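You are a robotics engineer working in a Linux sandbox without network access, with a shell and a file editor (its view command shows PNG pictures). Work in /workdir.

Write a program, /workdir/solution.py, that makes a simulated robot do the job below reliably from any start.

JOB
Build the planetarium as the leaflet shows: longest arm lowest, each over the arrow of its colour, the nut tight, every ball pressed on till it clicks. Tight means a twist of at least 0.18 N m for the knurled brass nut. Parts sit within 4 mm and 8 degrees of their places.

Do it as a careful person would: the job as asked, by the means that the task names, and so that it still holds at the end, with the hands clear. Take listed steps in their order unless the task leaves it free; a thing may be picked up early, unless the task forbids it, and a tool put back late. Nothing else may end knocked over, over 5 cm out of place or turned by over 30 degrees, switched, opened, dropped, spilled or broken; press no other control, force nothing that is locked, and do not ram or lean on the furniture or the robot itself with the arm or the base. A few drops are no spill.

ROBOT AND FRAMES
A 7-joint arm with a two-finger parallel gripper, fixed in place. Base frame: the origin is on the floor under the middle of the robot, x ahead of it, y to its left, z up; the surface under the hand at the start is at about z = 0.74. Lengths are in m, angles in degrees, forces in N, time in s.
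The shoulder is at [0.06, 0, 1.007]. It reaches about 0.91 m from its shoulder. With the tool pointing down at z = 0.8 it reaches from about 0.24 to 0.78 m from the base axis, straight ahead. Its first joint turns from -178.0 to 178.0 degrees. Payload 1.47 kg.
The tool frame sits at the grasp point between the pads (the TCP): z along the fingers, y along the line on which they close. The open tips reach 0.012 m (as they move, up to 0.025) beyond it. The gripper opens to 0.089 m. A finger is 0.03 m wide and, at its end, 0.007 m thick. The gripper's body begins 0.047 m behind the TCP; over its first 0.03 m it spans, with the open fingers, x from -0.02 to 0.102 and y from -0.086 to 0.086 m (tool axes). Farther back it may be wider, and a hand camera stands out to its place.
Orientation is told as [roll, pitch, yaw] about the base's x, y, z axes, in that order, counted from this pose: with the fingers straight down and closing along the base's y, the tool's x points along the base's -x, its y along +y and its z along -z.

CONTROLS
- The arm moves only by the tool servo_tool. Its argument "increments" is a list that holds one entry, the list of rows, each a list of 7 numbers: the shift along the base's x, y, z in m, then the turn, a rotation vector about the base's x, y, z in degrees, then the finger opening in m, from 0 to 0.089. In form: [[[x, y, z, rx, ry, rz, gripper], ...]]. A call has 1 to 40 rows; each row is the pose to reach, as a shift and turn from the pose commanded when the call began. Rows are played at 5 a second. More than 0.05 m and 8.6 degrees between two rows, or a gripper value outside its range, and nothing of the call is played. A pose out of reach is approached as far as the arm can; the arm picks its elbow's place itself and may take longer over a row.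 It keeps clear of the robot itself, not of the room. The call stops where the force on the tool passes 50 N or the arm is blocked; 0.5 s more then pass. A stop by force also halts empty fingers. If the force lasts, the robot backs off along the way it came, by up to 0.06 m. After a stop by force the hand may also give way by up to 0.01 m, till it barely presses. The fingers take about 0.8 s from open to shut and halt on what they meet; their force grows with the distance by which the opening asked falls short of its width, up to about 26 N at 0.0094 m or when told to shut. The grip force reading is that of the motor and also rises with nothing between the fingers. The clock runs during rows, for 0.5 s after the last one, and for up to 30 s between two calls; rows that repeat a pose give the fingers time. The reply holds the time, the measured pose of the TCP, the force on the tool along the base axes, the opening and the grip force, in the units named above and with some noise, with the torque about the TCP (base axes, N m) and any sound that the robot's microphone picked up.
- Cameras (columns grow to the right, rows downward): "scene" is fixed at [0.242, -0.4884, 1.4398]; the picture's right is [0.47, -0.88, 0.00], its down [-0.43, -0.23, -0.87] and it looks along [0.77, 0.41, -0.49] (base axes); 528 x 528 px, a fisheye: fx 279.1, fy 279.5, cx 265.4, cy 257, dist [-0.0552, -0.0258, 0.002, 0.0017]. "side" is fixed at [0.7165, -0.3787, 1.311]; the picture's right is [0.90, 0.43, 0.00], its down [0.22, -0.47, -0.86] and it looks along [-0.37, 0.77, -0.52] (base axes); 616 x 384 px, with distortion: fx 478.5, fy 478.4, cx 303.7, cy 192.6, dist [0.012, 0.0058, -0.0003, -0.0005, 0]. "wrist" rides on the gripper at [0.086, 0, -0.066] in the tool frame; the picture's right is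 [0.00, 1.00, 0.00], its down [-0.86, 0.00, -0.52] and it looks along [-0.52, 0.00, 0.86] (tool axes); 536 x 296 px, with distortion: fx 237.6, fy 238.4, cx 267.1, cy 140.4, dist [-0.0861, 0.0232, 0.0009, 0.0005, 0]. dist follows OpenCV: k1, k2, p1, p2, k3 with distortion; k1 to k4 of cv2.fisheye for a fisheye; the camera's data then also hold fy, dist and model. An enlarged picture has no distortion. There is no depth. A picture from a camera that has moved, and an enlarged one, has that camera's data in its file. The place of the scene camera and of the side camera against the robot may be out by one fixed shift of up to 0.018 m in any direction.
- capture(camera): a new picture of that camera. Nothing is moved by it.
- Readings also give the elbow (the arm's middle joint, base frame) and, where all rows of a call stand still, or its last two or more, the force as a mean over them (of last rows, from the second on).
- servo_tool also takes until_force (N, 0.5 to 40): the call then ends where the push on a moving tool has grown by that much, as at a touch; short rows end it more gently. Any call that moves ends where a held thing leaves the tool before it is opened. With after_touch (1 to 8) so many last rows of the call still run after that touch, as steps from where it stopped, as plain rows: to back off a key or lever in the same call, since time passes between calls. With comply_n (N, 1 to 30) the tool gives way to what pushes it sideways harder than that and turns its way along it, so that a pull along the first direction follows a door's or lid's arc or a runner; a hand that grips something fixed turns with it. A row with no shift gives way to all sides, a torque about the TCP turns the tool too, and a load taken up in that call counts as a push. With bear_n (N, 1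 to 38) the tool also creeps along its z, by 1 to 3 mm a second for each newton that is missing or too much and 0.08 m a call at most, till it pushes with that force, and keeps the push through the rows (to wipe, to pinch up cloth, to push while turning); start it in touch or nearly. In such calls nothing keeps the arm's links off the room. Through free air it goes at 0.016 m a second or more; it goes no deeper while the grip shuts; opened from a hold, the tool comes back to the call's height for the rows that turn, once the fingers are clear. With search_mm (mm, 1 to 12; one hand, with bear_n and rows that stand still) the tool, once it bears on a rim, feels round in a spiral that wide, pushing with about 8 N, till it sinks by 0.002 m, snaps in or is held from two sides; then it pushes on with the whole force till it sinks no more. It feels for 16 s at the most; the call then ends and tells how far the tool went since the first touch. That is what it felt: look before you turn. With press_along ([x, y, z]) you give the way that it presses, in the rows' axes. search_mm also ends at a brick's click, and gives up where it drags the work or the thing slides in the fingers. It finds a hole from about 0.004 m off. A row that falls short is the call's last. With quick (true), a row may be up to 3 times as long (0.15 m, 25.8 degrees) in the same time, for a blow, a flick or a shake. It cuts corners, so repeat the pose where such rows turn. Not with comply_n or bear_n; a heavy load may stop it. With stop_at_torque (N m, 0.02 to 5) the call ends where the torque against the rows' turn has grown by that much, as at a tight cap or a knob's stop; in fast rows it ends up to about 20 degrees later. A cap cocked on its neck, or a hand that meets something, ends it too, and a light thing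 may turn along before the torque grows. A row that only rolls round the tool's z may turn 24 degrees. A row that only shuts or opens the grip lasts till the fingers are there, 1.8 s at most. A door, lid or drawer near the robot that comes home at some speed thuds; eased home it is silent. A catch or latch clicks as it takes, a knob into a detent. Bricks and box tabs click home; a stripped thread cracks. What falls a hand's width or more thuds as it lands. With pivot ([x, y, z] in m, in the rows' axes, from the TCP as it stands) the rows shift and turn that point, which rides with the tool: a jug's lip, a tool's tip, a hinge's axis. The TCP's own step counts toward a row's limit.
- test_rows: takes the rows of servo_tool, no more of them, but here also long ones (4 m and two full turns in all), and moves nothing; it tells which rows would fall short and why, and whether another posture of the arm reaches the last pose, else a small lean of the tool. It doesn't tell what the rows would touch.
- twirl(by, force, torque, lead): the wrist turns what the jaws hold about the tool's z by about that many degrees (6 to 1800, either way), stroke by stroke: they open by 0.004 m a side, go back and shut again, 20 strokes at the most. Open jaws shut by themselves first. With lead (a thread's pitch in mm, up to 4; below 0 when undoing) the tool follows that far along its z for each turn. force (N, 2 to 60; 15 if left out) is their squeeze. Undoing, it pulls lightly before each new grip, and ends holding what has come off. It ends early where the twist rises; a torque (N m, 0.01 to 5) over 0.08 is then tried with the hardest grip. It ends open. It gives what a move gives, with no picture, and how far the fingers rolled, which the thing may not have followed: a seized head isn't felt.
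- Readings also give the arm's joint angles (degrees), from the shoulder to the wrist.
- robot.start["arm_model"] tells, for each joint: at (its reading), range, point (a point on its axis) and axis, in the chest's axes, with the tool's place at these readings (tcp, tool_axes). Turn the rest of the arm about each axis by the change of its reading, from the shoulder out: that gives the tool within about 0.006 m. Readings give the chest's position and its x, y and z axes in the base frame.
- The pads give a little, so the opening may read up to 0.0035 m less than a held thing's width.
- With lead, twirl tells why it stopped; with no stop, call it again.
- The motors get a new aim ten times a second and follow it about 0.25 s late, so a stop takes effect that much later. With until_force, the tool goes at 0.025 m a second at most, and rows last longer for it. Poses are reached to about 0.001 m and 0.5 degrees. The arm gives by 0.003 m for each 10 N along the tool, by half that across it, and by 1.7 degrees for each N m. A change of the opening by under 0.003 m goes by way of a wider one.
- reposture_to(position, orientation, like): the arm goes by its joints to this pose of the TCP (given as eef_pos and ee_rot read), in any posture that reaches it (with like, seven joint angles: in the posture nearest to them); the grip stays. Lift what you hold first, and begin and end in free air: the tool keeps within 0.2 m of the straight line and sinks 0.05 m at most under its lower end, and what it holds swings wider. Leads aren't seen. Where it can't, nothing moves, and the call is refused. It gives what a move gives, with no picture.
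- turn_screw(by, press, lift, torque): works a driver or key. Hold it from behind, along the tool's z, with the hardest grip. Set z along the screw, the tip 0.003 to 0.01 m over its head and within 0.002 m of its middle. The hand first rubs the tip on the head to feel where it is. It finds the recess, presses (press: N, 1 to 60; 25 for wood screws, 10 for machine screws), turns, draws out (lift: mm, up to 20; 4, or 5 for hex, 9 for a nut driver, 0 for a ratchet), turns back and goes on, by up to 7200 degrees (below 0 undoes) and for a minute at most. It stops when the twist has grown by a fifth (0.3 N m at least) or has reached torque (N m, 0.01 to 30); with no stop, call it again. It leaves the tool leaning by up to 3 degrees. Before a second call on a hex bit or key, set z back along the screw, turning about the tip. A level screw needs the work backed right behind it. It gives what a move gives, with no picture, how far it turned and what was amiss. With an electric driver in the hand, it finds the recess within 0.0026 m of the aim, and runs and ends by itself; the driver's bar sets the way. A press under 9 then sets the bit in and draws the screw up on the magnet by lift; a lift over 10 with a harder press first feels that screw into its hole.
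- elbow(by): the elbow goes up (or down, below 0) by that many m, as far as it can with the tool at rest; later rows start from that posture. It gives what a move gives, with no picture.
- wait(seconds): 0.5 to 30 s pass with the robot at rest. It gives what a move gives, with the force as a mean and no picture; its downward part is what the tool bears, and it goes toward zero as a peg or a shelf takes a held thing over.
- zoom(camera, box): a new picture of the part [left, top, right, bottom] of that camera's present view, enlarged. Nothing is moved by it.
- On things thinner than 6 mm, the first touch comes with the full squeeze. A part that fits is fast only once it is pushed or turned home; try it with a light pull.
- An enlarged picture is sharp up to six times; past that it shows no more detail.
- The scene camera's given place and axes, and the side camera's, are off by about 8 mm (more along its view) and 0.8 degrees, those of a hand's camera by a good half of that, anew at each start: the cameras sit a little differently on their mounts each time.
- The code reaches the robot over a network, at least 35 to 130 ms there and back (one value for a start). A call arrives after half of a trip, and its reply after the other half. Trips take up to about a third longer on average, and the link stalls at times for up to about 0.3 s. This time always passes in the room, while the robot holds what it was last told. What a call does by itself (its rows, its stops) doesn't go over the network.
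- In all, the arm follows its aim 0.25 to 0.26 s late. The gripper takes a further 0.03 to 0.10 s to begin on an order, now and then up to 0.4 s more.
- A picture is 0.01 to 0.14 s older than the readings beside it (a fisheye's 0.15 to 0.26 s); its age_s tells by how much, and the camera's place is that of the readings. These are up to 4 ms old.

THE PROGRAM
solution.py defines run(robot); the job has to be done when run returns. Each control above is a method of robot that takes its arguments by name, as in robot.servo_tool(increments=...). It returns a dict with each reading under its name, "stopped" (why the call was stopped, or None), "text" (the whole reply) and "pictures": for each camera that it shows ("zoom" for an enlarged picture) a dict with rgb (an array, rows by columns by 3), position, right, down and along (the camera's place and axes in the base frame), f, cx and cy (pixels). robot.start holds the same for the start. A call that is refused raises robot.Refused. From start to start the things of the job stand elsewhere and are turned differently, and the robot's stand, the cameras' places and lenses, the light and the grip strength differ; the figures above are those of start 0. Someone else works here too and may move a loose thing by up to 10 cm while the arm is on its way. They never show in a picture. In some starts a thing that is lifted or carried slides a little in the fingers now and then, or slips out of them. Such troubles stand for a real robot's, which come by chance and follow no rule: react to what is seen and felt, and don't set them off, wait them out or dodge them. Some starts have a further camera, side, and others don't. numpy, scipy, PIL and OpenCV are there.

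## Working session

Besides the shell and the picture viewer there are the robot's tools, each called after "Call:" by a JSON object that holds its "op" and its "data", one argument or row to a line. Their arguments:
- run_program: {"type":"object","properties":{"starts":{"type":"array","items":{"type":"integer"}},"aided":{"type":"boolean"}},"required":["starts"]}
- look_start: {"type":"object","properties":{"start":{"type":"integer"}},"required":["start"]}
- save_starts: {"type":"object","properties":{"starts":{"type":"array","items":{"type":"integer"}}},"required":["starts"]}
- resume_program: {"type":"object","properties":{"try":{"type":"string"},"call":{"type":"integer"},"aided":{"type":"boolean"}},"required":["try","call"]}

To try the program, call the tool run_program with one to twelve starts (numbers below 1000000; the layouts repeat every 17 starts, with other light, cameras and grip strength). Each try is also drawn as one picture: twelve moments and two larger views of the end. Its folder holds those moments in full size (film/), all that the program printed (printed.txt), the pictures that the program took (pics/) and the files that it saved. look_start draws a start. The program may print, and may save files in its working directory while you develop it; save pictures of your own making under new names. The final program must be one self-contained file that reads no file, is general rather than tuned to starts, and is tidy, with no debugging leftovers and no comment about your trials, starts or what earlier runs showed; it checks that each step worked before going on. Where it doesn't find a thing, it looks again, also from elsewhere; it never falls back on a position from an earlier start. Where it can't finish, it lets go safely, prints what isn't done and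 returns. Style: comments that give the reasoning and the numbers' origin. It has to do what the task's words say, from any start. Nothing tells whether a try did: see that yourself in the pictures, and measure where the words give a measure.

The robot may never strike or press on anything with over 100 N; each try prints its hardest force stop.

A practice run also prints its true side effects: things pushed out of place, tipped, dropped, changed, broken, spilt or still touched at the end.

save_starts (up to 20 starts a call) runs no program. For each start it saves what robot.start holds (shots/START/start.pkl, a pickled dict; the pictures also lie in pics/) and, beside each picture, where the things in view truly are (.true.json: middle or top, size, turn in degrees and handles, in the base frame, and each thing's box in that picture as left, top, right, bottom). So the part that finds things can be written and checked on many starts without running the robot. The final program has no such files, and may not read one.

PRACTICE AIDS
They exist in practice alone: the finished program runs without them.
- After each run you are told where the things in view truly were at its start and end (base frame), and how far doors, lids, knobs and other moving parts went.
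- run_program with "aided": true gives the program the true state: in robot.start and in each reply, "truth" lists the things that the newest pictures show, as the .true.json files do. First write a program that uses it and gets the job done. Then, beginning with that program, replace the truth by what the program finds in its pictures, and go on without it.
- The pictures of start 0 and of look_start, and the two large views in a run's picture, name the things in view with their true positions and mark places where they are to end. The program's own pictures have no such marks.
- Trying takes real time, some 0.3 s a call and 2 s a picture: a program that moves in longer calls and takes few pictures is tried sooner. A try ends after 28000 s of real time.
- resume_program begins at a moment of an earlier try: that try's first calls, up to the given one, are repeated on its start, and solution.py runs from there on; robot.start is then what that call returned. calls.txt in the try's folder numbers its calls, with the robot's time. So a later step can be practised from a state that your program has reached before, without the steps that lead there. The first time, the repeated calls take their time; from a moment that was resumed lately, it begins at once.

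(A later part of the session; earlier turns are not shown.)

```bash
cd /workdir; cat src/20_robot.py src/60_grasp.py; cat dev/ed.py; cat dev/harness.py
```

```text
# ------------------------------------------------------------------ the robot

OPEN = 89.
# The hand camera's nominal place in the tool frame (columns: right, down, along).
MOUNT = pose(rot(-31.09 * Y) @ rot(90 * Z), (86.4, 0, -66.3))


def finger_reach(gap):
    """How far the tips lie beyond the TCP: each finger swings on 55 mm links,
    which gives the stated 12 mm when open and 25 mm at most."""
    return np.sqrt(55 ** 2 - (gap / 2 - 9) ** 2) - 30


def hand_boxes(gap):
    """The hand as boxes (x0, x1, y0, y1, z0, z1) in the tool frame, from the stated
    sizes and from pictures of it. The first four are the fingers."""
    g, tip = gap / 2, finger_reach(gap)
    elbow = 54 + 0.36 * gap
    side = [(-16, 16, g, g + 7, tip - 42, tip), (-10, 10, g + 7, g + 14, tip - 42, tip - 11),
            (-17, 17, min(g, 14), g + 22, -60, tip - 40), (-17, 17, g + 22, g + 36, -70, tip - 52),
            (-10, 10, 40, elbow, -100, tip - 58)]
    boxes = [b for x0, x1, y0, y1, z0, z1 in side
             for b in ((x0, x1, y0, y1, z0, z1), (x0, x1, -y1, -y0, z0, z1))]
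    return np.array(boxes + [
        (-22, 31, -53, 53, -77, -47), (-38, 38, -53, 53, -150, -77),     # body
        (-57, -25, -19, 19, -118, -76),                                  # box on its back
        (68, 104, -16, 16, -86, -48),                                    # camera
        (55, 75, -7, 7, -106, -78), (35, 55, -7, 7, -125, -95),          # its stick
        (-48, 48, -55, 55, -290, -150)], float)                          # wrist


class Chain:
    """The arm's kinematics, from robot.start, for many postures at once."""

    def __init__(self, start):
        model = start["arm_model"]
        chest = pose(np.array(start["chest axes"]).T, 1000 * np.array(start["chest position"]))
        self.points = apply(chest, 1000 * np.array(model["point"]))
        self.axes = unit(np.array(model["axis"]) @ chest[:3, :3].T)
        self.at = np.array(model["at"], float)
        self.tool = chest @ pose(rot(rotvec(np.array(model["tool_axes"]).T)),
                                 1000 * np.array(model["tcp"]))
        self.shoulder = self.points[0]
        # Plans keep 10 degrees off every stop. They also keep the elbow bent and the
        # wrist short of straight, where the joints would have to race.
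        self.low, self.high = np.array(model["range"], float).T + [[10], [-10]]
        self.low[3], self.low[5] = 28, 8

    def forward(self, joints):
        """Tool poses, and each joint's point and axis."""
        n = len(joints)
        R, p = np.tile(np.eye(3), (n, 1, 1)), np.zeros((n, 3))
        points, axes = np.empty((n, 7, 3)), np.empty((n, 7, 3))
        turns = rot(((joints - self.at)[..., None] * self.axes).reshape(-1, 3)).reshape(n, 7, 3, 3)
        for j, (point, axis) in enumerate(zip(self.points, self.axes)):
            points[:, j], axes[:, j] = R @ point + p, R @ axis
            R = R @ turns[:, j]
            p = points[:, j] - R @ point
        T = np.tile(np.eye(4), (n, 1, 1))
        T[:, :3, :3], T[:, :3, 3] = R, p
        return T @ self.tool, points, axes

    def solve(self, goals, near=None):
        """Joint angles for each tool pose, with the elbow as upright as may be,
        and whether the pose is reached."""
        goals = np.asarray(goals).reshape(-1, 4, 4)
        if near is None:
            q = np.tile([0., 10, 0, 100, 0, 70, 0], (len(goals), 1))
            q[:, 0] = bearing(goals[:, :3, 3] - 250 * goals[:, :3, 2] - self.shoulder)
            upright = np.array([swing(T[:3, 2], -Z) @ T[:3, 0] for T in goals])
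            q[:, 6] = wrap(q[:, 0] - bearing(upright))
        else:
            q = np.broadcast_to(near, (len(goals), 7))
        q = np.clip(q, self.low, self.high)
        for step in range(24):
            T, points, axes = self.forward(q)
            # 4 mm count as much as one degree.
            miss = np.hstack([(goals[:, :3, 3] - T[:, :3, 3]) / 4,
                              rotvec(goals[:, :3, :3] @ T[:, :3, :3].transpose(0, 2, 1))])
            J = np.concatenate([np.cross(axes, T[:, None, :3, 3] - points) * np.pi / 720, axes], 2)
            slope = (J @ miss[..., None])[..., 0]
            pull = 3e-3 if step < 17 else 0
            slope[:, 2] -= pull * q[:, 2]
            held = ((q <= self.low) & (slope < 0)) | ((q >= self.high) & (slope > 0))
            damping = 2e-3 + 1e4 * held + pull * (np.arange(7) == 2)
            H = J @ J.transpose(0, 2, 1) + damping[:, :, None] * np.eye(7)
            change = np.linalg.solve(H, slope[..., None])[..., 0]
            change /= np.maximum(1, np.abs(change).max(1, keepdims=True) / 20)
            q = np.clip(q + change, self.low, self.high)
        return q, norm(miss) < 0.15

    @staticmethod
    def strain(joints):
        """0 for an easy posture; grows with a swung elbow, a stretched arm or a flat wrist."""
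        q = np.atleast_2d(joints)
        return (np.abs(q[:, 2]) / 40 + np.maximum(0, 45 - q[:, 3]) / 20
                + np.maximum(0, 25 - q[:, 5]) / 15 + np.maximum(0, np.abs(q[:, 6]) - 140) / 40
                + np.maximum(0, q[:, 3] - 160) / 15)


class Hand:
    """The robot's controls, in absolute poses."""

    def __init__(self, robot):
        self.robot = robot
        self.chain = Chain(robot.start)
        self.heard = ""
        self.note(robot.start)
        self.aim = self.pose.copy()     # what the robot takes to be the commanded pose
        self.opening = OPEN

    def note(self, reply):
        turn = Rotation.from_euler("xyz", reply["ee_rot"], degrees=True).as_matrix()
        self.pose = pose(turn @ pointing_down(0), 1000 * np.array(reply["eef_pos"]))
        self.joints = np.array(reply["joint angles"], float)
        self.gap = 1000 * reply["finger_gap"]
        self.force = np.array(reply.get("mean force", reply["force"]), float)
        self.stopped = reply["stopped"] or ""
        self.text = reply["text"]
        self.heard += self.text.partition("heard:")[2].partition("\n")[0]

    def heard_snap(self):
        return "snap" in self.heard or "click" in self.heard

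    def rows(self, poses):
        rows, last = [], np.zeros(3)
        for T in poses:
            turn = rotvec(T[:3, :3] @ self.aim[:3, :3].T)
            # A path that is only tested may go on past half a turn.
            last = turn if norm(turn - last) < 180 else turn - 360 * unit(turn)
            rows.append([*((T - self.aim)[:3, 3] / 1000).tolist(), *last.tolist(), float(self.opening / 1000)])
        return [rows]

    def play(self, poses, opening=None, rest=1, **options):
        """Go through the poses, five a second. False if the robot stopped short."""
        if opening is not None:
            self.opening = float(np.clip(opening, 0, OPEN))
        poses = list(poses) + [poses[-1]] * rest
        while poses:
            # A row is a turn from the call's start, so a call stays well under half a turn.
            far = [i for i, T in enumerate(poses) if apart(self.aim, T)[1] > 165]
            count = min([40] + far)
            now, poses = poses[:count], poses[count:]
            self.note(self.robot.servo_tool(increments=self.rows(now), **options))
            short = self.stopped or "out of reach" in self.text
            if short or "bear_n" in options:
                self.aim = self.pose.copy()
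                return not short
            self.aim = now[-1].copy()
        return True

    def line(self, goal, step=20., opening=None, rest=1, **options):
        """A straight move, step mm a row."""
        distance, angle = apart(self.aim, goal)
        n = max(1, int(np.ceil(max(distance / step, angle / 7))))
        poses = [between(self.aim, goal, (i + 1) / n) for i in range(n)]
        return self.play(poses, opening, rest, **options)

    def reposture(self, goal, joints):
        """Go by the joints. A wide swing is made in parts, as the robot allows 0.2 m off the chord."""
        count = int(np.abs(joints - self.joints)[0] / 70) + 1
        postures = np.linspace(self.joints, joints, count + 1)[1:]
        for T, like in zip([*self.chain.forward(postures)[0][:-1], goal], postures):
            angles = Rotation.from_matrix(T[:3, :3] @ pointing_down(0)).as_euler("xyz", degrees=True)
            try:
                self.note(self.robot.reposture_to(position=(T[:3, 3] / 1000).tolist(),
                                                  orientation=angles.tolist(), like=like.tolist()))
            except self.robot.Refused:
                return False
            log("  reposture", self.joints, np.abs(like - self.joints).max())
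            self.aim = self.pose.copy() if self.stopped else T.copy()
            if self.stopped:
                return False
        return True

    def grip(self, opening):
        return self.play([self.aim], opening, rest=2)

    def twirl(self, **how):
        self.note(self.robot.twirl(**how))
        self.aim, self.opening = self.pose.copy(), self.gap

    def settle(self, goal, within, tries=6):
        """The joints stick and slip by some 0.5 mm at the tool, so close in on the
        goal by its reading; within is the sideways error that will do."""
        for _ in range(tries):
            miss = goal[:3, 3] - self.pose[:3, 3]
            distance, angle = apart(self.pose, goal)
            if norm(miss[:2]) < within and distance < within + 0.8 and angle < 0.5:
                return True
            self.trim(0.7)
            self.line(goal, 5)
        return False

    def trim(self, share):
        """At rest in free air, a steady gap between aim and reading is an error of the aim."""
        self.aim = between(self.aim, self.pose, share)

    def wait(self, seconds=0.5):
        self.note(self.robot.wait(seconds=seconds))

    def reaches(self, poses):
        """The robot's own verdict on a path."""
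        picks = np.unique(np.linspace(0, len(poses) - 1, min(len(poses), 12)).round().astype(int))
        try:
            reply = self.robot.test_rows(increments=self.rows([poses[i] for i in picks]))
        except self.robot.Refused:
            return True
        return "would fall short" not in reply["text"]




# ------------------------------------------------------------------ choosing a grip

class Grasp:
    """A tool pose that takes a part where it is so wide, and what speaks against it.
    The fingers come down on it from rise mm higher, and go up as far with it."""

    def __init__(self, cost, tool, width):
        self.cost, self.tool, self.width = cost, tool, width
        self.opening, self.rise = OPEN, 42


def approach(tool, rise, back):
    """Poses on the way out from a tool pose: straight up, then back along the fingers."""
    path = [shifted(tool, h * Z) for h in np.linspace(0, rise, int(rise / 14) + 2)]
    return path + [shifted(path[-1], -d * tool[:3, 2]) for d in (back / 2, back) if back]


class Planner(Lookout):
    """Chooses grips and the poses in which parts are brought to their places."""

    def seat(self, part):
        """The part's pose in the finished model; for a round part, any turn about z will do."""
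        if isinstance(part, Arm):
            return self.chart.pose @ pose(rot(part.arrow * Z), (COLLAR + HUB * part.level) * Z)
        if isinstance(part, Nut):
            return self.chart.pose @ pose(place=(COLLAR + HUB * len(ARMS)) * Z)
        if isinstance(part, Ring):
            return pose(place=self.seat(self.balls["yellow"])[:3, 3] - 1.7 * Z)
        carrier = self.carrier(part)
        T = carrier.pose if carrier.seated else self.seat(carrier)
        return pose(place=apply(T, carrier.pins[part.colour]) + part.depth * Z)

    def rise(self, part):
        """How far over its seat a part is clear of what it goes on."""
        if isinstance(part, Arm):
            return POST_TOP - COLLAR - HUB * part.level
        return 20 if isinstance(part, Ring) else 8.5 if isinstance(part, Nut) else 6

    def pinch(self, cost, point, R, width, deep, asides, floor, graze):
        """Grips with the tool's axes R that have the point on the pads: deep mm from their
        tips, or less (down to 2) where the tips would come within graze of the ground
        or the floor given, and so many mm aside from their middle line. The best come first."""
        reach = finger_reach(width)
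        tips = np.array([(x, side * (width / 2 + y), 0) for x in np.linspace(-16, 16, 5)
                         for y in (0, 5, 10, 14) for side in (-1, 1)])
        points = point + (tips + [[(-aside, 0, deep)] for aside in asides]) @ R.T
        lacks = np.maximum(0, (np.maximum(self.room.ground(points), floor) + graze - points[..., 2]).max(1)) / -R[2, 2]
        found = [Grasp(cost + abs(aside) / 15 + 3 * lack / deep, pose(R, point - R @ (aside, 0, reach - deep + lack)), width)
                 for aside, lack in zip(asides, lacks) if deep - lack >= 2]
        return sorted(found, key=lambda grasp: grasp.cost)

    def clear_of(self, arm, tool, opening):
        """Whether the open hand keeps off an arm's own riser and beam."""
        rest = [name for name in self.room.things if name != arm.name]
        return self.room.clearance(tool, opening, rest, tips=12)[0] > 0.8

    def grasps(self, part):
        """The ways to take a part as it lies: each of its holds, with either finger
        on either side and the hand leaning one way or the other."""
        found, ball, tipped = [], isinstance(part, Ball), tilt_of(part.pose) > 20
        overturned = tipped and isinstance(part, Arm)
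        for cost, point, closing, width, deep in part.holds():
            closing = part.pose[:3, :3] @ closing
            if abs(closing[2]) > 0.5:
                continue
            # On the riser of an upright arm, the tips stay over the beam.
            floor = part.pose[2, 3] + 7.5 if width == RISER and not overturned else 0
            for y in (closing, -closing):
                z = unit(y[2] * y - Z)
                for lean in either_way(10, 20, 30, 40, 48) if ball else either_way(15, 33, 40, 48):
                    R = np.column_stack([np.cross(y, z), y, z]) @ rot(lean * Y)
                    asides = either_way(5, 10, 12.5) if tipped else either_way(5, 10) if lean else (0,)
                    options = self.pinch(cost + abs(lean) / 60 + 3 * abs(y[2]), apply(part.pose, point), R, width, deep,
                                         asides, floor, part.graze)
                    found += islice((grasp for grasp in options if not overturned or self.clear_of(part, grasp.tool, width + 8)), 1 + ball)
        return found

    def rate(self, tools, width, rise, back, skip, margin=1.5):
        """For tool poses at which the fingers close or open: a cost (infinite where it can't be
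        done with that margin, there or on the approach) and the opening to use."""
        room, chain = self.room, self.hand.chain
        paths = [approach(tool, rise, back) for tool in tools]
        joints, ok = chain.solve([path[0] for path in paths])
        over, ok_over = chain.solve([shifted(path[-1], 15 * Z) for path in paths], joints)
< truncated lines 298-315 >
    def placings(self, part, grip, width):
        """(cost, seat, opening) of the best way to bring a part held like this to its seat."""
        seat = self.seat(part)
        seats = [seat] if isinstance(part, Arm) else [seat @ pose(rot(spin * Z)) for spin in range(0, 360, 15)]
        tools = [T @ inverse(grip) for T in seats]
        lean = np.degrees(np.arcsin(np.clip(tools[0][2, 0], -1, 1)))
        # The nut is turned about the tool's axis, so it has to sit on that axis.
        off_axis = isinstance(part, Nut) and (tools[0][2, 2] > -0.997 or abs(grip[0, 3]) > 2)
        out_of_sight = not -25 < grip[0, 3] < 60 or abs(grip[1, 3]) > 20
        # A plan keeps something in hand, since the grip will come out a little different.
        held = grip is part.grip
        if off_axis or out_of_sight or tools[0][2, 2] > -0.6 + 0.06 * held or abs(tools[0][2, 1]) > 0.3 + 0.06 * held:
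            return np.inf, seat, OPEN
        costs, openings = self.rate(tools, width, self.rise(part) + 4, 24, [part.name], 0.3 if held else 2.5)
        if isinstance(part, Ball):
            # The camera sees the stub under a ball only if the hand leans to its side.
            costs += max(0, lean + 20) / 8 + max(0, -30 - lean) / 15
            hovering = [approach(tool, self.rise(part) + 4, 24)[-1] for tool in tools]
            costs += 4 * self.hidden(hovering, [apply(T, grip[:3, 3]) for T in hovering], part.radius + 6, [part.name])
            costs += 3 * self.hidden(hovering, [seat[:3, 3] - part.depth * Z] * len(tools), 8, [part.name, self.carrier(part).name])
        else:
            # A flat part's place in the hand is best seen from above, and an arm
            # held by its beam pivots if the hub catches on the post.
            costs += max(0, -lean) / 6 + 7 * (width < 20) + 7 * (width == RISER)
        best = costs.argmin()
        return costs[best], seats[best], openings[best]

    def picks(self, part):
        """The grips for which the hand has room where the part lies, the best first."""
        options = self.grasps(part)
        for width in {grasp.width for grasp in options}:
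            group = [grasp for grasp in options if grasp.width == width]
            costs, openings = self.rate([grasp.tool for grasp in group], width, 6, 0, [part.name])
            for grasp, cost, opening in zip(group, costs, openings):
                grasp.cost, grasp.opening = grasp.cost + cost, opening
        options = [grasp for grasp in options if np.isfinite(grasp.cost) and (
            not isinstance(part, Arm) or self.clear_of(part, grasp.tool, grasp.opening))]
        for grasp in options:
            load = moved(inverse(grasp.tool) @ part.pose, part.beads)
            rooms = self.room.clearance([shifted(grasp.tool, up * Z) for up in (6, 18, 30, 42, 65, 90)],
                                        grasp.opening, [part.name], load, 12, 12)
            least = rooms[1:].min()
            grasp.rise = 42 if least > min(rooms[0], 3) else 6
            grasp.cost += (12 - max(least, 0)) ** 2 / 40
        return sorted(options, key=lambda grasp: grasp.cost)

    def passable(self, part, grasp):
        """Whether the open hand has a way to the grip, and a way from it with the part."""
        room, T, hover = self.room, part.pose, shifted(grasp.tool, grasp.rise * Z)
        if not self.hand.chain.solve(hover)[1][0] or room.way_out(hover, grasp.opening, None) is None:
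            return False
        part.pose = None
        way = room.way_out(hover, grasp.width, moved(inverse(grasp.tool) @ T, part.beads))
        part.pose = T
        return way is not None

    def plan(self, part, picks):
        """The cheapest grip that serves both to take the part and to seat it, and its cost."""
        best, known, blocked = (np.inf, None), {}, 0
        for grasp in picks:
            if grasp.cost >= best[0] or blocked > 8:
                break
            grip = inverse(grasp.tool) @ part.pose
            # Grips that differ only by a turn about a round part's axis are seated alike.
            key = id(grasp) if isinstance(part, Arm) else (*np.round(grip[:3, 2] * 12), round(grip[0, 3] / 4))
            if key not in known:
                known[key] = self.placings(part, grip, grasp.width)[0]
            if grasp.cost + known[key] < best[0]:
                if self.passable(part, grasp):
                    best = grasp.cost + known[key], grasp
                else:
                    blocked += 1
        return best

    def fenced_in(self, part):
        """Whether the parts that are fitted before it will leave the hand little room to take it."""
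        earlier = {other: other.pose for other in self.parts[:self.parts.index(part)]}
        for other in earlier:
            other.pose = self.seat(other)
        model = np.vstack([other.spheres() for other in earlier])
        nearest = norm(part.spheres()[:, None, :2] - model[:, :2]).min()
        fenced = nearest < 110 and not any(grasp.cost < 4 and grasp.rise > 6 for grasp in self.picks(part))
        log("fenced", part.name, nearest, fenced)
        for other, T in earlier.items():
            other.pose = T
        return fenced

    def any_grip(self, part, picks):
        """The best grip for moving the part; if it is not upright, one in which a lean rights it most."""
        up = part.pose[:3, 2]
        picks = sorted(picks, key=lambda g: g.cost + angle_between(g.tool[:3, 2], -up) / 5 + 8 * abs(g.tool[:3, 1] @ up))
        return next((grasp for grasp in picks[:25] if self.passable(part, grasp)), None)

    def rests(self, part, width, spot):
        """(cost, pose) for ways to let go of the held part at a spot, the best upright.
        One that can't be righted in this grip is brought nearer to it."""
        found = []
        upright = np.degrees(np.arctan2(part.grip[0, 2], -part.grip[2, 2]))
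        for lean in [upright] if abs(upright) < 35 else [*range(-50, 51, 10)] + [upright] * int(abs(upright) < 52):
            R = pointing_down(0, lean) @ part.grip[:3, :3]
            if tilt_of(R) < 9:
                R = swing(R[:, 2], Z) @ R
            # It falls the rest of the way if the fingertips are lower than it is.
            tips = corners(-16, 16, -width / 2 - 7, width / 2 + 7, 0, finger_reach(width))
            height = max(part.height(R), -(apply(inverse(part.grip), tips) @ R[2]).min())
            fall = (height - part.height(R)) / 4
            # A ball that is neither upright nor on its side would topple when let go.
            if isinstance(part, Ball) and tilt_of(R) > 1:
                fall = height - part.radius
            found += [(tilt_of(R) / part.slant + fall, pose(rot(yaw * Z) @ R, spot + height * Z)) for yaw in range(0, 360, 30)]
        least = min(cost for cost, _ in found)
        return [(cost - least, T) for cost, T in found]

    def parking(self, part, width):
        """The pose at which to set the held part down for a better grip, and the opening there."""
        room = self.room
        spheres = np.vstack([room.spheres()] + [moved(self.seat(arm), arm.beads) for arm in self.arms.values()])
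        free = np.array([(norm(spheres[:, :2] - spot[:2]) - spheres[:, 3]).min() for spot in self.spots])
        out = norm((self.spots - self.hand.chain.shoulder)[:, :2])
        costs = (np.abs(out - 500) / 100) ** 2 + np.maximum(0, 110 - free) / 25 + norm(self.spots - self.hand.pose[:3, 3]) / 250
        best, weighed = (np.inf, None, None), 0
        while costs.min() < best[0] - 3 and weighed < 10:
            spot, spot_cost = self.spots[costs.argmin()], costs.min()
            costs[norm(self.spots - spot) < 40] = np.inf
            rests = [(cost, T) for cost, T in self.rests(part, width, spot) if self.level(moved(T, part.beads), spot)]
            if not rests:
                continue
            weighed += best[1] is not None
            tools = [T @ inverse(part.grip) for _, T in rests]
            rated, openings = self.rate(tools, width, 27, 0, [])
            rated += np.where(room.clearance(tools, width, horizon=1) < -1, np.inf, [cost for cost, _ in rests])
            # Which grips the wrist can then reach depends on an arm's turn, so turns well apart are weighed.
            turns, worst = (4, 18) if isinstance(part, Arm) else (2, 12)
            for _ in range(turns):
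                i = rated.argmin()
                if spot_cost + rated[i] >= best[0] - 3:
                    break
                part.pose = rest = rests[i][1]
                # How an arm or a nut that is let go aslant will lie can't be foreseen.
                steady = isinstance(part, Ball) or tilt_of(rest) < 1
                total = spot_cost + rated[i] + (min(self.plan(part, self.picks(part))[0], worst) if steady else 0)
                part.pose, weighed = None, weighed + 1
                log("parking", spot, spot_cost, rated[i], total, tilt_of(rest), bearing(rest[:3, 0]))
                if total < best[0]:
                    best = total, rest, openings[i]
                rated[[apart(T, rest)[1] < 70 for _, T in rests]] = np.inf
        return best[1:]

    def level(self, spheres, spot):
        """Whether spheres lie over free table or tray of the spot's height."""
        middle = spheres[:, :2].mean(0)
        reach = norm(spheres[:, :2] - middle).max() + 50
        others, spots = (near[norm(near[:, :2] - middle) < reach] for near in (self.room.spheres(), self.spots))
        return ((self.room.ground(spheres[:, :3] + circle(10, n=4)[:, None]) == spot[2]).all()
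                and norm(spheres[:, None, :2] - spots[:, :2]).min(1).max() < 35
                and (norm(spheres[:, None, :3] - others[:, :3]) - others[:, 3] - spheres[:, 3:] > 12).all())
def sub(f,a,b,n=1):
    f='/workdir/src/'+f; s=open(f).read(); assert s.count(a)>=1,(f,a); open(f,'w').write(s.replace(a,b,n))

# ====================== dev harness (never in the final build)
import pickle as _pk, time as _time, os as _os, traceback as _tb, sys as _sys, io as _io
np.set_printoptions(precision=2, suppress=True, linewidth=200)
_DEV = dict(n=0, out=None, clock=0, t0=_time.time())
def log(*a):
    f = _DEV['out'] or _sys.stdout
    print('[%d %.0fs]' % (_DEV['n'], _DEV['clock']), *[round(float(x), 2) if isinstance(x, (float, np.floating)) else x for x in a], file=f, flush=True)
class _P(_pk.Pickler):
    def persistent_id(self, o):
        if isinstance(o, _Proxy): return ('robot',)
        if isinstance(o, type) and globals().get(o.__name__) is o and o.__module__ == _P.__module__: return ('cls', o.__name__)
    def reducer_override(self, o):
        if isinstance(o, Part) or (type(o).__module__ == _P.__module__ and not isinstance(o, type) and not callable(o)):
            return (_mk_new(), (type(o),), o.__dict__)
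        return NotImplemented
def _mk_new():
    import copyreg
    return copyreg._reconstructor if False else object.__new__
def load_state(path, robot=None):
    class U(_pk.Unpickler):
        def persistent_load(self, p): return robot if p[0] == 'robot' else globals()[p[1]]
    job = U(open(path, 'rb')).load()
    if not hasattr(job, 'bumps'):
        job.cloths, job.bumps = Heap(1), Heap(0)
        for k in [k for k in job.room.things if k.startswith('cloth ')]: job.cloths.enter(job.room.things.pop(k).beads)
        job.room.things.update(cloths=job.cloths, bumps=job.bumps)
    job.room.chart = job.chart; job.chart.placed = None, None
    for b in getattr(job, 'parts', []):
        if isinstance(b, (Ball, Arm)): b.__dict__.update(type(b)(b.colour).__dict__); b.placed = None, None
    return job
class Cloth(Part): pass
def checkpoint(job, name):
    if _DEV.get('replay'): return
    with open('state_%04d_%s.pkl' % (_DEV['n'], name.replace(' ', '_')), 'wb') as f: _P(f).dump(job)
def keep(job, views):
    if _DEV.get('replay'): return
    job.views = views; checkpoint(job, 'views'); del job.views
class _Proxy:
    def __init__(s, robot):
        s._r = robot; s.start = robot.start; s.Refused = robot.Refused; s._f = open('log.pkl', 'wb'); s._w('start', {}, robot.start)
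    def _w(s, name, k, d):
        if isinstance(d, dict) and 'pictures' in d:
            d = dict(d, pictures={c: dict(p, rgb=cv2.imencode('.png', p['rgb'], [cv2.IMWRITE_PNG_COMPRESSION, 1])[1]) for c, p in d['pictures'].items()})
        _pk.dump((_DEV['n'], name, k, d), s._f); s._f.flush()
    def __getattr__(s, name):
        if name.startswith('_'): raise AttributeError(name)
        def call(**k):
            try: d = getattr(s._r, name)(**k)
            except s.Refused as e:
                log('REFUSED', name, e); s._w(name, k, str(e)); raise
            _DEV['n'] += 1; _DEV['clock'] = d.get('clock', _DEV['clock']); s._w(name, k, d)
            if 'eef_pos' in d:
                extra = [l for l in d['text'].split('\n') if l.split(':')[0] not in ('clock','eef_pos','ee_rot','force','mean force','ft_torque','finger_gap','grip_force','joint angles','elbow','chest position','chest axes',"joints allow a turn about the tool's z of")]
                if extra: log('  <%s>' % name, ' '.join(extra)[:330])
            return d
        return call
def read_log(path):
    f = open(path, 'rb')
    while True:
        try: n, name, k, d = _pk.load(f)
        except EOFError: return
        if isinstance(d, dict):
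            for p in d.get('pictures', {}).values(): p['rgb'] = cv2.imdecode(p['rgb'], 1)
        yield n, name, k, d
class Replay(_Proxy):
    class Refused(Exception): pass
    class End(BaseException): pass
    def __init__(s, folder, after=0):
        s._it = read_log(folder + '/log.pkl'); n, _, _, s.start = next(s._it); _DEV['replay'] = True
        while n < after: n = next(s._it)[0]
        _DEV['n'] = n; s._peek = None
    def __getattr__(s, name):
        if name.startswith('_'): raise AttributeError(name)
        def call(**k):
            while True:
                item = s._peek or next(s._it, None); s._peek = None
                if item is None: raise s.End()
                n, nm, _, d = item
                if nm == name: break
                if name == 'test_rows': s._peek = item; return dict(text='', stopped=None)
                if name != 'zoom' and nm == 'zoom': log('replay: no', name, 'here'); s._peek = item; return s._last
                log('replay: skipping', nm, 'for', name)
                if isinstance(d, dict) and 'eef_pos' in d: s._last = d
            _DEV['n'] = n
            if isinstance(d, str): raise s.Refused(d)
            if 'eef_pos' in d: s._last = d; _DEV['clock'] = d['clock']
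            return d
        return call
_plain_run = run
def run(robot):
    _DEV['out'] = open('out.txt', 'w')
    if RESUME: _DEV['n'] = int(_os.path.basename(RESUME).split('_')[1])
    p = _Proxy(robot)
    try:
        if RESUME: resume(load_state(RESUME, p))
        else: _plain_run(p)
    except Exception:
        log(_tb.format_exc()); print(_tb.format_exc()[-700:])
    log('end; real', _time.time() - _DEV['t0'])
```

```bash
cd /workdir; ls runs | tail -20; grep -n "moon" runs/026_start130/out.txt | tail -60 | cut -c1-220; cat src/40_camera.py | sed -n 1,299p | grep -n "def "
```

```text
025_start124
025_start125
025_start126
025_start127
025_start128
025_start129
025_start130
026_start130
026_start131
026_start132
026_start133
026_start134
026_start135
026_start136
026_start137
026_start138
026_start139
026_start140
026_start141
027_start130
44:[88 82s]    cand moon [394.93 293.74 754.26] 0.55 0.6 1
45:[88 82s]    cand moon [ 324.04 -845.59  748.2 ] 0.5 0.59 1
46:[88 82s]    cand moon [ 390.9  -443.74  754.32] 0.85 0.42 1
47:[88 82s]    cand moon [ 528.42 -845.38  748.12] 0.55 0.4 1
79:[88 82s] found moon [ 390.9  -443.74  754.32] -0.0 0.6
80:[88 82s] lead moon 0.4 [ 324.04 -845.59  748.2 ]
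81:[88 82s] lead moon 0.38 [ 528.42 -845.38  748.12]
107:[92 108s] fenced moon 271.99 False
479:[533 1018s] confirm moon 0.98 [ 390.6 -443.6  754. ] [-0.3   0.14 -0.32] [ 0. -0. -0.]
480:[536 1021s] orient moon 0.96 spare -0.19 tilt 19.79 -0.74 evidence 5.04
481:[536 1021s] plan moon True 5.76 1.04 13.0 27.0 42 [10.    0.   19.13] lean -10.0
482:[539 1034s] confirm moon 1.0 [ 390.49 -443.9   754.43] [-0.15 -0.27  0.28] [0. 0. 0.]
483:[539 1034s] confirm moon 0.93 [ 390.55 -443.64  754.1 ] [ 0.06  0.26 -0.33] [-0. -0.  0.]
489:[550 1053s] grip moon 0.83 [ 9.38  0.12 17.78] [-0.02  0.12 -1.68] [-0.02 -0.02  0.  ] 12.1
496:[560 1067s] TROUBLE moon it did not click
498:[564 1071s] grip moon 0.92 [ 9.29  0.21 17.3 ] [-0.01  0.1  -0.49] [-0.02 -0.02  0.  ] 12.1
505:[576 1088s] TROUBLE moon it did not click
507:[580 1092s] grip moon 1.0 [ 9.25  0.22 17.07] [-0.    0.01 -0.23] [-0.02 -0.01  0.  ] 12.1
513:[587 1104s] TROUBLE moon it did not click
515:[589 1106s] grip moon 0.92 [ 8.88  0.06 14.88] [-0.01 -0.17 -2.22] [ 0.01  0.03 -0.  ] 12.1
529:[600 1154s] confirm moon 0.89 [522.46 120.87 756.52] [ 1.05 -0.23 -0.61] [ 0. -0.  0.]
530:[603 1158s] orient moon 0.84 spare -0.17 tilt 7.71 54.73 evidence 3.42
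531:[603 1158s] plan moon True 5.74 1.03 13.0 27.0 42 [10.   -0.   19.11] lean -10.0
532:[606 1168s] confirm moon 0.99 [522.27 120.73 754.14] [ 0.18 -0.1  -0.04] [-0.  0. -0.]
533:[606 1168s] confirm moon 0.96 [522.11 120.73 754.05] [-0.16 -0.   -0.09] [-0.01 -0.01  0.  ]
539:[618 1189s] grip moon 0.89 [ 9.38  0.16 17.99] [-0.03  0.16 -1.17] [-0.03 -0.04  0.01] 12.4
546:[630 1205s] TROUBLE moon it did not click
548:[634 1209s] grip moon 0.96 [ 9.18  0.18 16.93] [-0.01  0.01 -1.08] [-0.02 -0.01  0.  ] 11.9
555:[642 1222s] TROUBLE moon it did not click
558:[647 1234s] grip moon 1.0 [ 9.15  0.13 16.7 ] [ 0.01 -0.05 -0.23] [-0.    0.03  0.  ] 11.9
565:[653 1245s] TROUBLE moon it did not click
567:[655 1247s] grip moon 1.0 [ 9.09  0.05 16.36] [ 0.01 -0.08 -0.35] [ 0.01  0.03 -0.  ] 11.9
581:[666 1294s] confirm moon 0.9 [522.14 121.22 754.99] [ 1.37  0.49 -0.68] [ 0. -0. -0.]
582:[669 1298s] orient moon 0.89 spare -0.04 tilt 13.59 -90.45 evidence 3.5
583:[669 1298s] plan moon True 5.68 0.97 13.0 27.0 42 [10.   -0.   18.98] lean -10.0
584:[672 1310s] confirm moon 1.0 [522.24 121.4  754.51] [0.26 0.29 0.21] [-0. -0.  0.]
585:[672 1310s] confirm moon 0.93 [522.02 121.29 754.35] [-0.21 -0.11 -0.16] [ 0.01 -0.   -0.  ]
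591:[681 1328s] grip moon 1.0 [10.17  0.08 19.61] [-0.01  0.08  0.28] [-0.01 -0.02  0.  ] 12.6
598:[695 1343s] check moon 0.99 [0.18 0.04 0.18] [-0.06  0.08 -0.  ]
7:    def __init__(self, camera, picture):
17:    def tool(self):
22:    def eye(self):
25:    def project(self, points):
29:    def pixels(self, points):
32:    def inside(self, pixels, margin=0):
35:    def on_plane(self, pixels, height):
40:    def depths(self, things=(), grow=1.5):
57:    def outline(self, part, C):
90:    def nearest_edge(self, pixels, normals, reach):
107:    def gradients(self, blur):
113:    def plan(self, image, corner, shape, scale, height):
122:def sample(image, pixels, how=cv2.INTER_LINEAR):
130:def edge_strength(gradients, pixels, normals, faint):
137:def snap(part, T, view, reach):
156:def match_edges(part, views, placed, sigma, slack, others=()):
195:def nudged(T, x, axes=np.eye(3)):
200:def fit(part, T, views, sigma, slack, others=(), axes=np.eye(3)):
207:def fit_in_hand(part, grip, view, sigma, slack, axes):
214:def directions(spacing, about=Z, within=180):
222:def stub_evidence(ball, view, centre, ways, others=()):
257:    def __init__(self, hand):
264:    def take(self, box=None):
275:    def raw_pixels(self, points, tool):
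283:    def frame(self, points, margin):
294:    def viewpoint(self, target, distance, yaw, lean, up=10, right=0):
```

```bash
cd /workdir; sed -n 484,600p runs/026_start130/out.txt | cut -c1-250 | grep -v "parking\|reposture" | head -90; sed -n 137,213p src/40_camera.py
```

```text
[541 1038s]   lower [-0.25 -0.48  0.12] [ 0.2  -0.11 -0.34]
[544 1041s]   at grasp [0.05 0.52 0.22] [ 0.4  0.1 -1.1]
[545 1042s]   shut 12.1 [-0.07  0.02  0.08]
[550 1053s] stub in hand 0.7 1.11
[550 1053s] grip moon 0.83 [ 9.38  0.12 17.78] [-0.02  0.12 -1.68] [-0.02 -0.02  0.  ] 12.1
[551 1053s] chart 0.99 [533.27 -95.42 740.14] [ 0.15 -0.06 -0.  ] [ 0. -0.  0.]
[552 1053s] arm green arm 0.95 [ 0.02 -0.06 -0.22] [-0.05  0.   -0.08] pin [-0.14  0.   -0.25]
[557 1059s]   over seat [-0.21 -0.13 10.06] 0.22
[558 1063s]   <servo_tool> stopped in row 16: the force on the tool changed by as much as was asked; the commanded pose now lies on the row's line, as far along as the tool got
[558 1063s]   lower [ 0.19 -1.33  6.96] [-1.   0.8  1.6]
[559 1066s]   lower [-0.1  0.6  8.5] [ 2.37 -1.53  5.67]
[560 1067s] TROUBLE moon it did not click
[564 1071s] stub in hand 0.7 2.26
[564 1071s] grip moon 0.92 [ 9.29  0.21 17.3 ] [-0.01  0.1  -0.49] [-0.02 -0.02  0.  ] 12.1
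[565 1071s] chart 0.99 [533.17 -95.2  740.14] [-0.09  0.22  0.  ] [ 0.   -0.   -0.05]
[566 1071s] arm green arm 0.97 [ 0.02  0.02 -0.11] [-0.14  0.    0.09] pin [ 0.22 -0.09 -0.19]
[573 1080s]   over seat [-0.58  0.22 10.04] 0.42
[574 1083s]   <servo_tool> stopped in row 15: the force on the tool changed by as much as was asked; the commanded pose now lies on the row's line, as far along as the tool got
[574 1083s]   lower [ 0.52 -0.78  7.34] [-0.7 -0.8  1.5]
[575 1086s]   lower [-0.3  0.2  8.5] [ 1.95 -0.88  5.72]
[576 1088s] TROUBLE moon it did not click
[580 1092s] stub in hand 0.7 2.02
[580 1092s] grip moon 1.0 [ 9.25  0.22 17.07] [-0.    0.01 -0.23] [-0.02 -0.01  0.  ] 12.1
[581 1092s] chart 0.99 [533.12 -95.37 740.14] [-0.05 -0.17 -0.  ] [ 0.   -0.   -0.06]
[582 1092s] arm green arm 0.97 [-0.02 -0.   -0.07] [-0.05 -0.05 -0.05] pin [-0.01  0.04 -0.03]
[584 1095s]   over seat [ 0.06 -0.26 11.1 ] 0.19
[585 1100s]   lower [ 0.16 -0.46  6.5 ] [ 0.33 -0.18  7.27]
[586 1102s]   lower [ 0.76 -0.06 13.1 ] [ 2.89 -1.46 10.75]
[587 1104s] TROUBLE moon it did not click
[589 1106s] stub in hand 0.7 3.55
[589 1106s] grip moon 0.92 [ 8.88  0.06 14.88] [-0.01 -0.17 -2.22] [ 0.01  0.03 -0.  ] 12.1
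[594 1147s]   <servo_tool> stopped in row 8: the force on the tool changed by as much as was asked; the commanded pose now lies on the row's line, as far along as the tool got
[594 1147s]   lower [0.26 0.12 2.81] [1.3 1.5 0.6]
[599 1154s] chart 1.0 [531.94 -95.14 740.14] [-1.18  0.23  0.  ] [-0.    0.   -0.65]
[599 1154s] review []
[600 1154s] confirm moon 0.89 [522.46 120.87 756.52] [ 1.05 -0.23 -0.61] [ 0. -0.  0.]
[603 1158s] orient moon 0.84 spare -0.17 tilt 7.71 54.73 evidence 3.42
[603 1158s] plan moon True 5.74 1.03 13.0 27.0 42 [10.   -0.   19.11] lean -10.0
[606 1168s] confirm moon 0.99 [522.27 120.73 754.14] [ 0.18 -0.1  -0.04] [-0.  0. -0.]
[606 1168s] confirm moon 0.96 [522.11 120.73 754.05] [-0.16 -0.   -0.09] [-0.01 -0.01  0.  ]
[609 1173s]   lower [-1.1  -1.14 -0.  ] [-0.47 -0.01 -0.11]
[612 1176s]   at grasp [ 0.1   1.26 -0.  ] [-0.3 -0.1 -1.1]
[613 1178s]   shut 12.4 [0.04 0.15 0.02]
[618 1189s] stub in hand 3.78 2.45
[618 1189s] grip moon 0.89 [ 9.38  0.16 17.99] [-0.03  0.16 -1.17] [-0.03 -0.04  0.01] 12.4
[619 1189s] chart 0.99 [532.32 -95.49 740.14] [ 0.38 -0.35  0.  ] [ 0.   -0.   -0.06]
[620 1189s] arm green arm 0.97 [ 0.02 -0.01 -0.03] [-0.05 -0.06  0.02] pin [0.06 0.01 0.03]
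[627 1197s]   over seat [-0.32 -0.28 10.79] 0.12
[628 1201s]   <servo_tool> stopped in row 15: the force on the tool changed by as much as was asked; the commanded pose now lies on the row's line, as far along as the tool got
[628 1201s]   lower [-0.32 -0.68  7.39] [-0.1 -0.6  2. ]
[629 1204s]   lower [0.6 0.5 7.5] [ 1.19 -1.11  5.07]
[630 1205s] TROUBLE moon it did not click
[634 1209s] stub in hand 2.72 2.55
[634 1209s] grip moon 0.96 [ 9.18  0.18 16.93] [-0.01  0.01 -1.08] [-0.02 -0.01  0.  ] 11.9
[635 1209s] chart 0.99 [532.22 -95.33 740.14] [-0.11  0.16 -0.  ] [ 0. -0. -0.]
[636 1209s] arm green arm 0.97 [-0.02 -0.   -0.04] [-0.04 -0.05 -0.03] pin [0.01 0.04 0.01]
[639 1214s]   over seat [0.28 0.14 9.97] 0.39
[640 1218s]   <servo_tool> stopped in row 17: the force on the tool changed by as much as was asked; the commanded pose now lies on the row's line, as far along as the tool got
[640 1218s]   lower [ 0.58 -0.46  7.07] [ 0.7 -0.2  1.8]
[641 1221s]   lower [-0.3  0.4  8.6] [ 2.3  -1.03  6.01]
[642 1222s] TROUBLE moon it did not click
[647 1234s] stub in hand 2.1 3.04
[647 1234s] grip moon 1.0 [ 9.15  0.13 16.7 ] [ 0.01 -0.05 -0.23] [-0.    0.03  0.  ] 11.9
[648 1234s] chart 1.0 [531.86 -95.32 740.14] [-0.35  0.01 -0.  ] [-0.    0.   -0.39]
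[649 1234s] arm green arm 0.96 [0.15 0.05 0.11] [-0.1  -0.02 -0.01] pin [ 0.03 -0.17  0.09]
[650 1236s]   over seat [-0.24 -0.16 10.1 ] 0.34
[651 1240s]   <servo_tool> stopped in row 16: the force on the tool changed by as much as was asked; the commanded pose now lies on the row's line, as far along as the tool got
[651 1240s]   lower [ 0.46 -0.46  7.3 ] [ 0.1 -0.8  2.2]
[652 1243s]   lower [-0.6 -0.1  8.2] [ 2.16 -1.96  6.03]
[653 1245s] TROUBLE moon it did not click
[655 1247s] stub in hand 0.7 4.01
[655 1247s] grip moon 1.0 [ 9.09  0.05 16.36] [ 0.01 -0.08 -0.35] [ 0.01  0.03 -0.  ] 11.9
[660 1287s]   <servo_tool> stopped in row 8: the force on the tool changed by as much as was asked; the commanded pose now lies on the row's line, as far along as the tool got
[660 1287s]   lower [-0.38 -0.25  2.73] [-0.3 -0.5 -0.3]
[665 1294s] chart 0.99 [531.   -95.47 740.14] [-0.87 -0.15  0.  ] [-0.   -0.   -0.04]
[665 1294s] review []
[666 1294s] confirm moon 0.9 [522.14 121.22 754.99] [ 1.37  0.49 -0.68] [ 0. -0. -0.]
[669 1298s] orient moon 0.89 spare -0.04 tilt 13.59 -90.45 evidence 3.5
[669 1298s] plan moon True 5.68 0.97 13.0 27.0 42 [10.   -0.   18.98] lean -10.0
[672 1310s] confirm moon 1.0 [522.24 121.4  754.51] [0.26 0.29 0.21] [-0. -0.  0.]
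[672 1310s] confirm moon 0.93 [522.02 121.29 754.35] [-0.21 -0.11 -0.16] [ 0.01 -0.   -0.  ]
[674 1314s]   lower [ 0.71  1.11 -1.18] [-0.09 -0.01  0.07]
[675 1315s]   at grasp [-0.09 -0.29  0.32] [0.1 0.  0. ]
[676 1317s]   shut 12.6 [ 0.11 -0.09  0.03]
[681 1328s] stub in hand 0.7 3.97
[681 1328s] grip moon 1.0 [10.17  0.08 19.61] [-0.01  0.08  0.28] [-0.01 -0.02  0.  ] 12.6
[682 1328s] chart 1.0 [531.51 -95.27 740.14] [ 0.52  0.2  -0.  ] [-0.    0.   -0.05]
[683 1328s] arm green arm 0.98 [0.12 0.03 0.13] [-0.09 -0.07 -0.08] pin [-0.06 -0.09  0.18]
[690 1336s]   over seat [-0.47 -0.03 10.36] 0.35
[691 1340s]   <servo_tool> heard: snap stopped in row 15: the force on the tool changed by as much as was asked; the commanded pose now lies on the row's line, as far along as the tool got
def snap(part, T, view, reach):
    """The pose, shifted on the level by up to reach mm (an arm's end swings by half that),
    at which the part's outline lies best on the edges in a view."""
    points, normals = view.outline(part, inverse(view.eye) @ T)
    if len(points) < 8:
        return T
    thin = len(points) // 120 + 1
    gradients = view.gradients(max(0.8, 0.7 * view.f / norm(T[:3, 3] - view.eye[:3, 3])))
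    shifts = np.pad(grid(reach, 1.).reshape(-1, 2), ((0, 0), (0, 1)))
    best = (-1, T)
    for turn in np.degrees(np.linspace(-1, 1, 7) * reach / 2 / part.length) if isinstance(part, Arm) else [0]:
        turned = pose(rot(turn * Z) @ T[:3, :3], T[:3, 3])
        pixels = view.pixels(apply(turned, points[::thin]) + shifts[:, None])
        score = edge_strength(gradients, pixels, normals[::thin], 0.03).mean(1) - 0.05 * norm(shifts) / reach
        if score.max() > best[0]:
            best = score.max(), shifted(turned, shifts[score.argmax()])
    return best[1]


def match_edges(part, views, placed, sigma, slack, others=()):
    """Fit a part's edges to pictures. placed(x, view) gives the part's pose in the camera's
    frame for the unknowns x, which are expected within sigma; slack is how many mm the
    edges may be out at first. Returns x and the share of the edges that was found."""
    sigma = np.asarray(sigma, float)
    x = np.zeros(len(sigma))
    depths = [view.depths(others) for view in views]
    share = 0.
    for narrowing in (1, 0.7, 0.45, 0.3, 0.15, 0, 0):
        slopes, misses, weights, scales = [], [], [], []
        for view, depth in zip(views, depths):
            C = placed(x, view)
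            points, normals = view.outline(part, C)
            seen = apply(C, points)
            clear = sample(depth, view.project(seen), cv2.INTER_NEAREST) > seen[:, 2] + 3
            if clear.sum() < 8:
                continue
            points, normals, pixels = points[clear], normals[clear], view.project(seen[clear])
            zoom = view.f / seen[clear, 2].mean()
            reach = max(2.5, part.roughness * zoom, narrowing * slack * zoom)
            offset, contrast = view.nearest_edge(pixels, normals, round(2 * reach) / 2)
            slopes.append(np.column_stack([((view.project(apply(placed(x + 0.01 * e, view), points)) - pixels)
                                            * normals).sum(1) / 0.01 for e in np.eye(len(x))]))
            misses.append(offset)
            weights.append(np.clip(contrast / 1.5 - 0.3, 0, 1))
            scales.append(np.full(len(offset), reach / 4))
        if not slopes:
            return x, 0.
        J, miss, weight, scale = map(np.concatenate, (slopes, misses, weights, scales))
        step = np.zeros(len(x))
        for k in (3, 2, 1.4, 1, 1):
            # Neighbouring points err together: about ten count as one independent reading.
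            w = 0.1 * weight / (scale ** 2 + ((miss - J @ step) / k) ** 2)
            step = np.linalg.solve(J.T @ (w[:, None] * J) + np.diag(sigma ** -2), J.T @ (w * miss) - x / sigma ** 2)
        x = x + step
        share = np.mean((weight > 0.3) & (np.abs(miss - J @ step) < 2 * scale))
    return x, share


def nudged(T, x, axes=np.eye(3)):
    """The pose shifted by x[:3] and turned about its origin by x[3:], both in the given axes."""
    return pose(rot(axes @ x[3:6]) @ T[:3, :3], T[:3, 3] + axes @ x[:3])


def fit(part, T, views, sigma, slack, others=(), axes=np.eye(3)):
    """Refine the pose of a part that stands still while the views are taken."""
    seen = {view: inverse(view.eye) for view in views}
    x, share = match_edges(part, views, lambda x, view: seen[view] @ nudged(T, x, axes), sigma, slack, others)
    return nudged(T, x, axes), share


def fit_in_hand(part, grip, view, sigma, slack, axes):
    """Refine the pose of the held part in the tool frame."""
    seen = inverse(view.source.mount)
    x, share = match_edges(part, [view], lambda x, view: seen @ nudged(grip, x, axes), sigma, slack)
    return nudged(grip, x, axes), share
```

```bash
cd /workdir; for f in $(grep -l "did not click" runs/02[2-6]_*/out.txt); do echo $f; grep -B6 "did not click" $f | grep -v servo_tool | grep "lower\|TROUBLE\|rubbed" | cut -c1-120; done | head -80; cat dev/t12.py | head -30
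```

```text
runs/022_start36/out.txt
[666 1214s]   lower [ 1.14 -0.2   7.14] [ 4.2  0.  -0.2]
[667 1216s]   lower [0.1 0.1 8.8] [ 1.3 -1.1  1.1]
[668 1217s] TROUBLE yellow planet it did not click
[677 1229s]   lower [ 1.44 -0.3   7.21] [ 0.7 -0.6  1.8]
[678 1232s]   lower [-0.1 -0.1  9. ] [-0.19  0.27 15.88]
[679 1233s] TROUBLE yellow planet it did not click
[693 1250s]   lower [ 1.05 -0.22  6.91] [4.2 0.7 0.9]
[694 1252s]   lower [1.1 0.1 8. ] [ 0.59 -0.49 12.5 ]
[695 1254s] TROUBLE yellow planet it did not click
[730 1319s]   lower [-0.04  0.46 13.28] [0.9 0.4 1.4]
[731 1327s]   rubbed [ 2.18  0.41 -1.3 ] [-0.2 -0.4  0.3]
[732 1328s] TROUBLE yellow planet it did not click
[743 1342s]   lower [ 2.27 -0.13  7.78] [3.  0.7 1.3]
[744 1344s]   lower [0.3 0.  8.7] [0.2 0.  1.5]
[745 1346s] TROUBLE yellow planet it did not click
[759 1362s]   lower [ 2.08 -0.41  7.65] [2.9 0.  0.7]
[760 1365s]   lower [ 0.1 -0.1  8.8] [2.3 0.5 3.3]
[761 1366s] TROUBLE yellow planet it did not click
[803 1438s]   lower [ 0.22  0.09 13.61] [ 1.1 -1.1  1.1]
[804 1445s]   rubbed [-1.8   0.42 -4.23] [-6.6  2.2  4.9]
[805 1448s]   lower [1.1 0.1 8.4] [-1.1 -0.1 -0.7]
[806 1449s] TROUBLE yellow planet it did not click
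runs/022_start49/out.txt
[634 1163s]   lower [ 0.6  -1.04 12.95] [0.4 0.9 2.5]
[635 1171s]   rubbed [-0.91  1.55 -5.08] [-5.1  3.4  3.3]
[636 1174s]   lower [1.  0.  4.7] [-6.79  2.37 11.86]
[637 1175s] TROUBLE moon it did not click
[761 1417s]   lower [1.75 0.12 7.57] [ 2.3 -1.   0.6]
[762 1419s]   lower [0.  0.  8.9] [ 1.6 -0.5  1.4]
[763 1420s] TROUBLE yellow planet it did not click
runs/023_start100/out.txt
[614 1193s]   lower [0.72 0.3  5.84] [-0.2  0.6  1.2]
[615 1196s]   lower [0.  0.4 4.8] [0.55 1.15 4.26]
[616 1197s] TROUBLE red planet it did not click
runs/023_start101/out.txt
[669 1148s]   lower [-1.05 -0.95 14.69] [-0.3  0.3  1.4]
[670 1150s]   rubbed [ 0.51  0.27 -0.09] [-0.6 -0.3  2.8]
[671 1152s]   rubbed [-0.94  2.04 -0.61] [2.1 2.2 1. ]
[672 1155s]   rubbed [-1.45 -3.51 -2.2 ] [-0.3 -0.8 -0.2]
[673 1157s]   rubbed [ 1.83 -1.35 -6.19] [-2.7 -4.   3. ]
[674 1160s]   lower [5.3 2.3 5.4] [ 1.04 -1.5   5.93]
[675 1161s] TROUBLE blue planet it did not click
runs/023_start104/out.txt
[491 964s]   lower [ 0.68 -0.83 15.73] [ 0.5 -0.5  1.9]
[492 966s]   rubbed [-1.    1.02 -0.13] [-0.2 -0.3  2.3]
[493 968s]   rubbed [-1.93  1.22 -0.9 ] [-1.9  0.9  2.3]
[494 971s]   rubbed [ 0.92 -1.36 -0.69] [-1.3  1.5  3.1]
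[495 973s]   rubbed [-0.14  0.97 -1.83] [-4.7  2.1  5. ]
[496 974s] TROUBLE green planet it did not click
[506 986s]   lower [0.44 0.15 8.41] [-0.5  0.8  1.6]
[507 989s]   lower [-0.3  0.4  8.6] [1.76 0.53 6.5 ]
[508 990s] TROUBLE green planet it did not click
[950 1860s]   lower [-0.03 -0.57  8.57] [0.1 0.5 1.2]
[951 1862s]   rubbed [ 0.18  0.28 -0.21] [-0.8 -1.3  2.3]
[952 1865s]   rubbed [-0.54  0.45 -0.07] [ 2.6 -1.8  1.6]
[953 1867s]   rubbed [-0.63  0.15 -0.1 ] [-0.6  1.   4.1]
[954 1870s]   rubbed [ 0.17 -0.33 -0.43] [-7.1  1.3  4.1]
[955 1872s]   lower [3.2 0.4 7.9] [-3.94  2.24  8.92]
[956 1874s] TROUBLE blue planet it did not click
runs/023_start111/out.txt
[771 1572s]   lower [-0.18 -0.23  9.21] [-2.1 -0.2  0.7]
[772 1574s]   rubbed [ 0.28  0.33 -0.49] [-2.2 -1.7  4. ]
[773 1577s]   rubbed [-0.48  0.48 -0.3 ] [ 1.5 -2.   1.9]
[774 1579s]   rubbed [-0.85 -0.21 -0.91] [0.1 0.1 3.4]
[775 1582s]   rubbed [ 0.51 -0.79 -0.8 ] [-4.5 -0.5  3.9]
[776 1584s]   lower [1.  0.  6.6] [-1.9  -0.98  8.14]
[777 1586s] TROUBLE moon it did not click
runs/024_start119/out.txt
[605 1164s]   lower [ 0.61  0.82 11.03] [-0.3  0.  -0.8]
[606 1166s]   rubbed [-1.32 -0.92 -4.68] [-2.7 -3.7  3.5]
[607 1169s]   lower [1.  0.4 8.2] [-0.81 -1.88  6.99]
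[608 1171s] TROUBLE yellow planet it did not click
runs/025_start122/out.txt
[639 1209s]   lower [ 1.15  1.12 10.6 ] [-0.4  0.   0. ]
[640 1212s]   rubbed [-1.21 -0.43 -4.29] [-0.3 -2.   2.6]
[641 1214s]   lower [-0.4  0.7  7.7] [ 1.06 -1.57  7.7 ]
[642 1216s] TROUBLE yellow planet it did not click
runs/026_start130/out.txt
[558 1063s]   lower [ 0.19 -1.33  6.96] [-1.   0.8  1.6]
import glob,re,os,collections
S=collections.defaultdict(list)
for run in sorted(glob.glob('/workdir/runs/02[3-9]_start*')):
    if not os.path.exists(run+'/out.txt'): continue
    L=open(run+'/out.txt').read().split('\n'); name=None
    for i,l in enumerate(L):
        m=re.match(r'\[\d+ \d+s\] grip (.*?) [\d.]+ \[',l)
        if m: name=m[1]
        if 'over seat' in l and name and ('planet' in name or name in('moon','sun')):
            seq=[]; snap=False
            for k in L[i+1:i+14]:
                if 'snap' in k: snap=True
                if 'lower' in k or 'rubbed' in k: seq.append(k.split('s]')[1].strip()+(' SNAP' if snap else '')); 
                if 'check' in k or 'TROUBLE' in k: break
            S[name].append((os.path.basename(run),l.split()[0],seq))
for name,Q in S.items():
    first=[q for q in Q if q[2] and 'SNAP' in q[2][0]]
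    print(name,len(Q),'first-push snaps',len(first))
    for q in Q:
        if q not in first: print('    ',q[0][:3]+q[0][9:],q[1],' | '.join(q[2])[:230])
```

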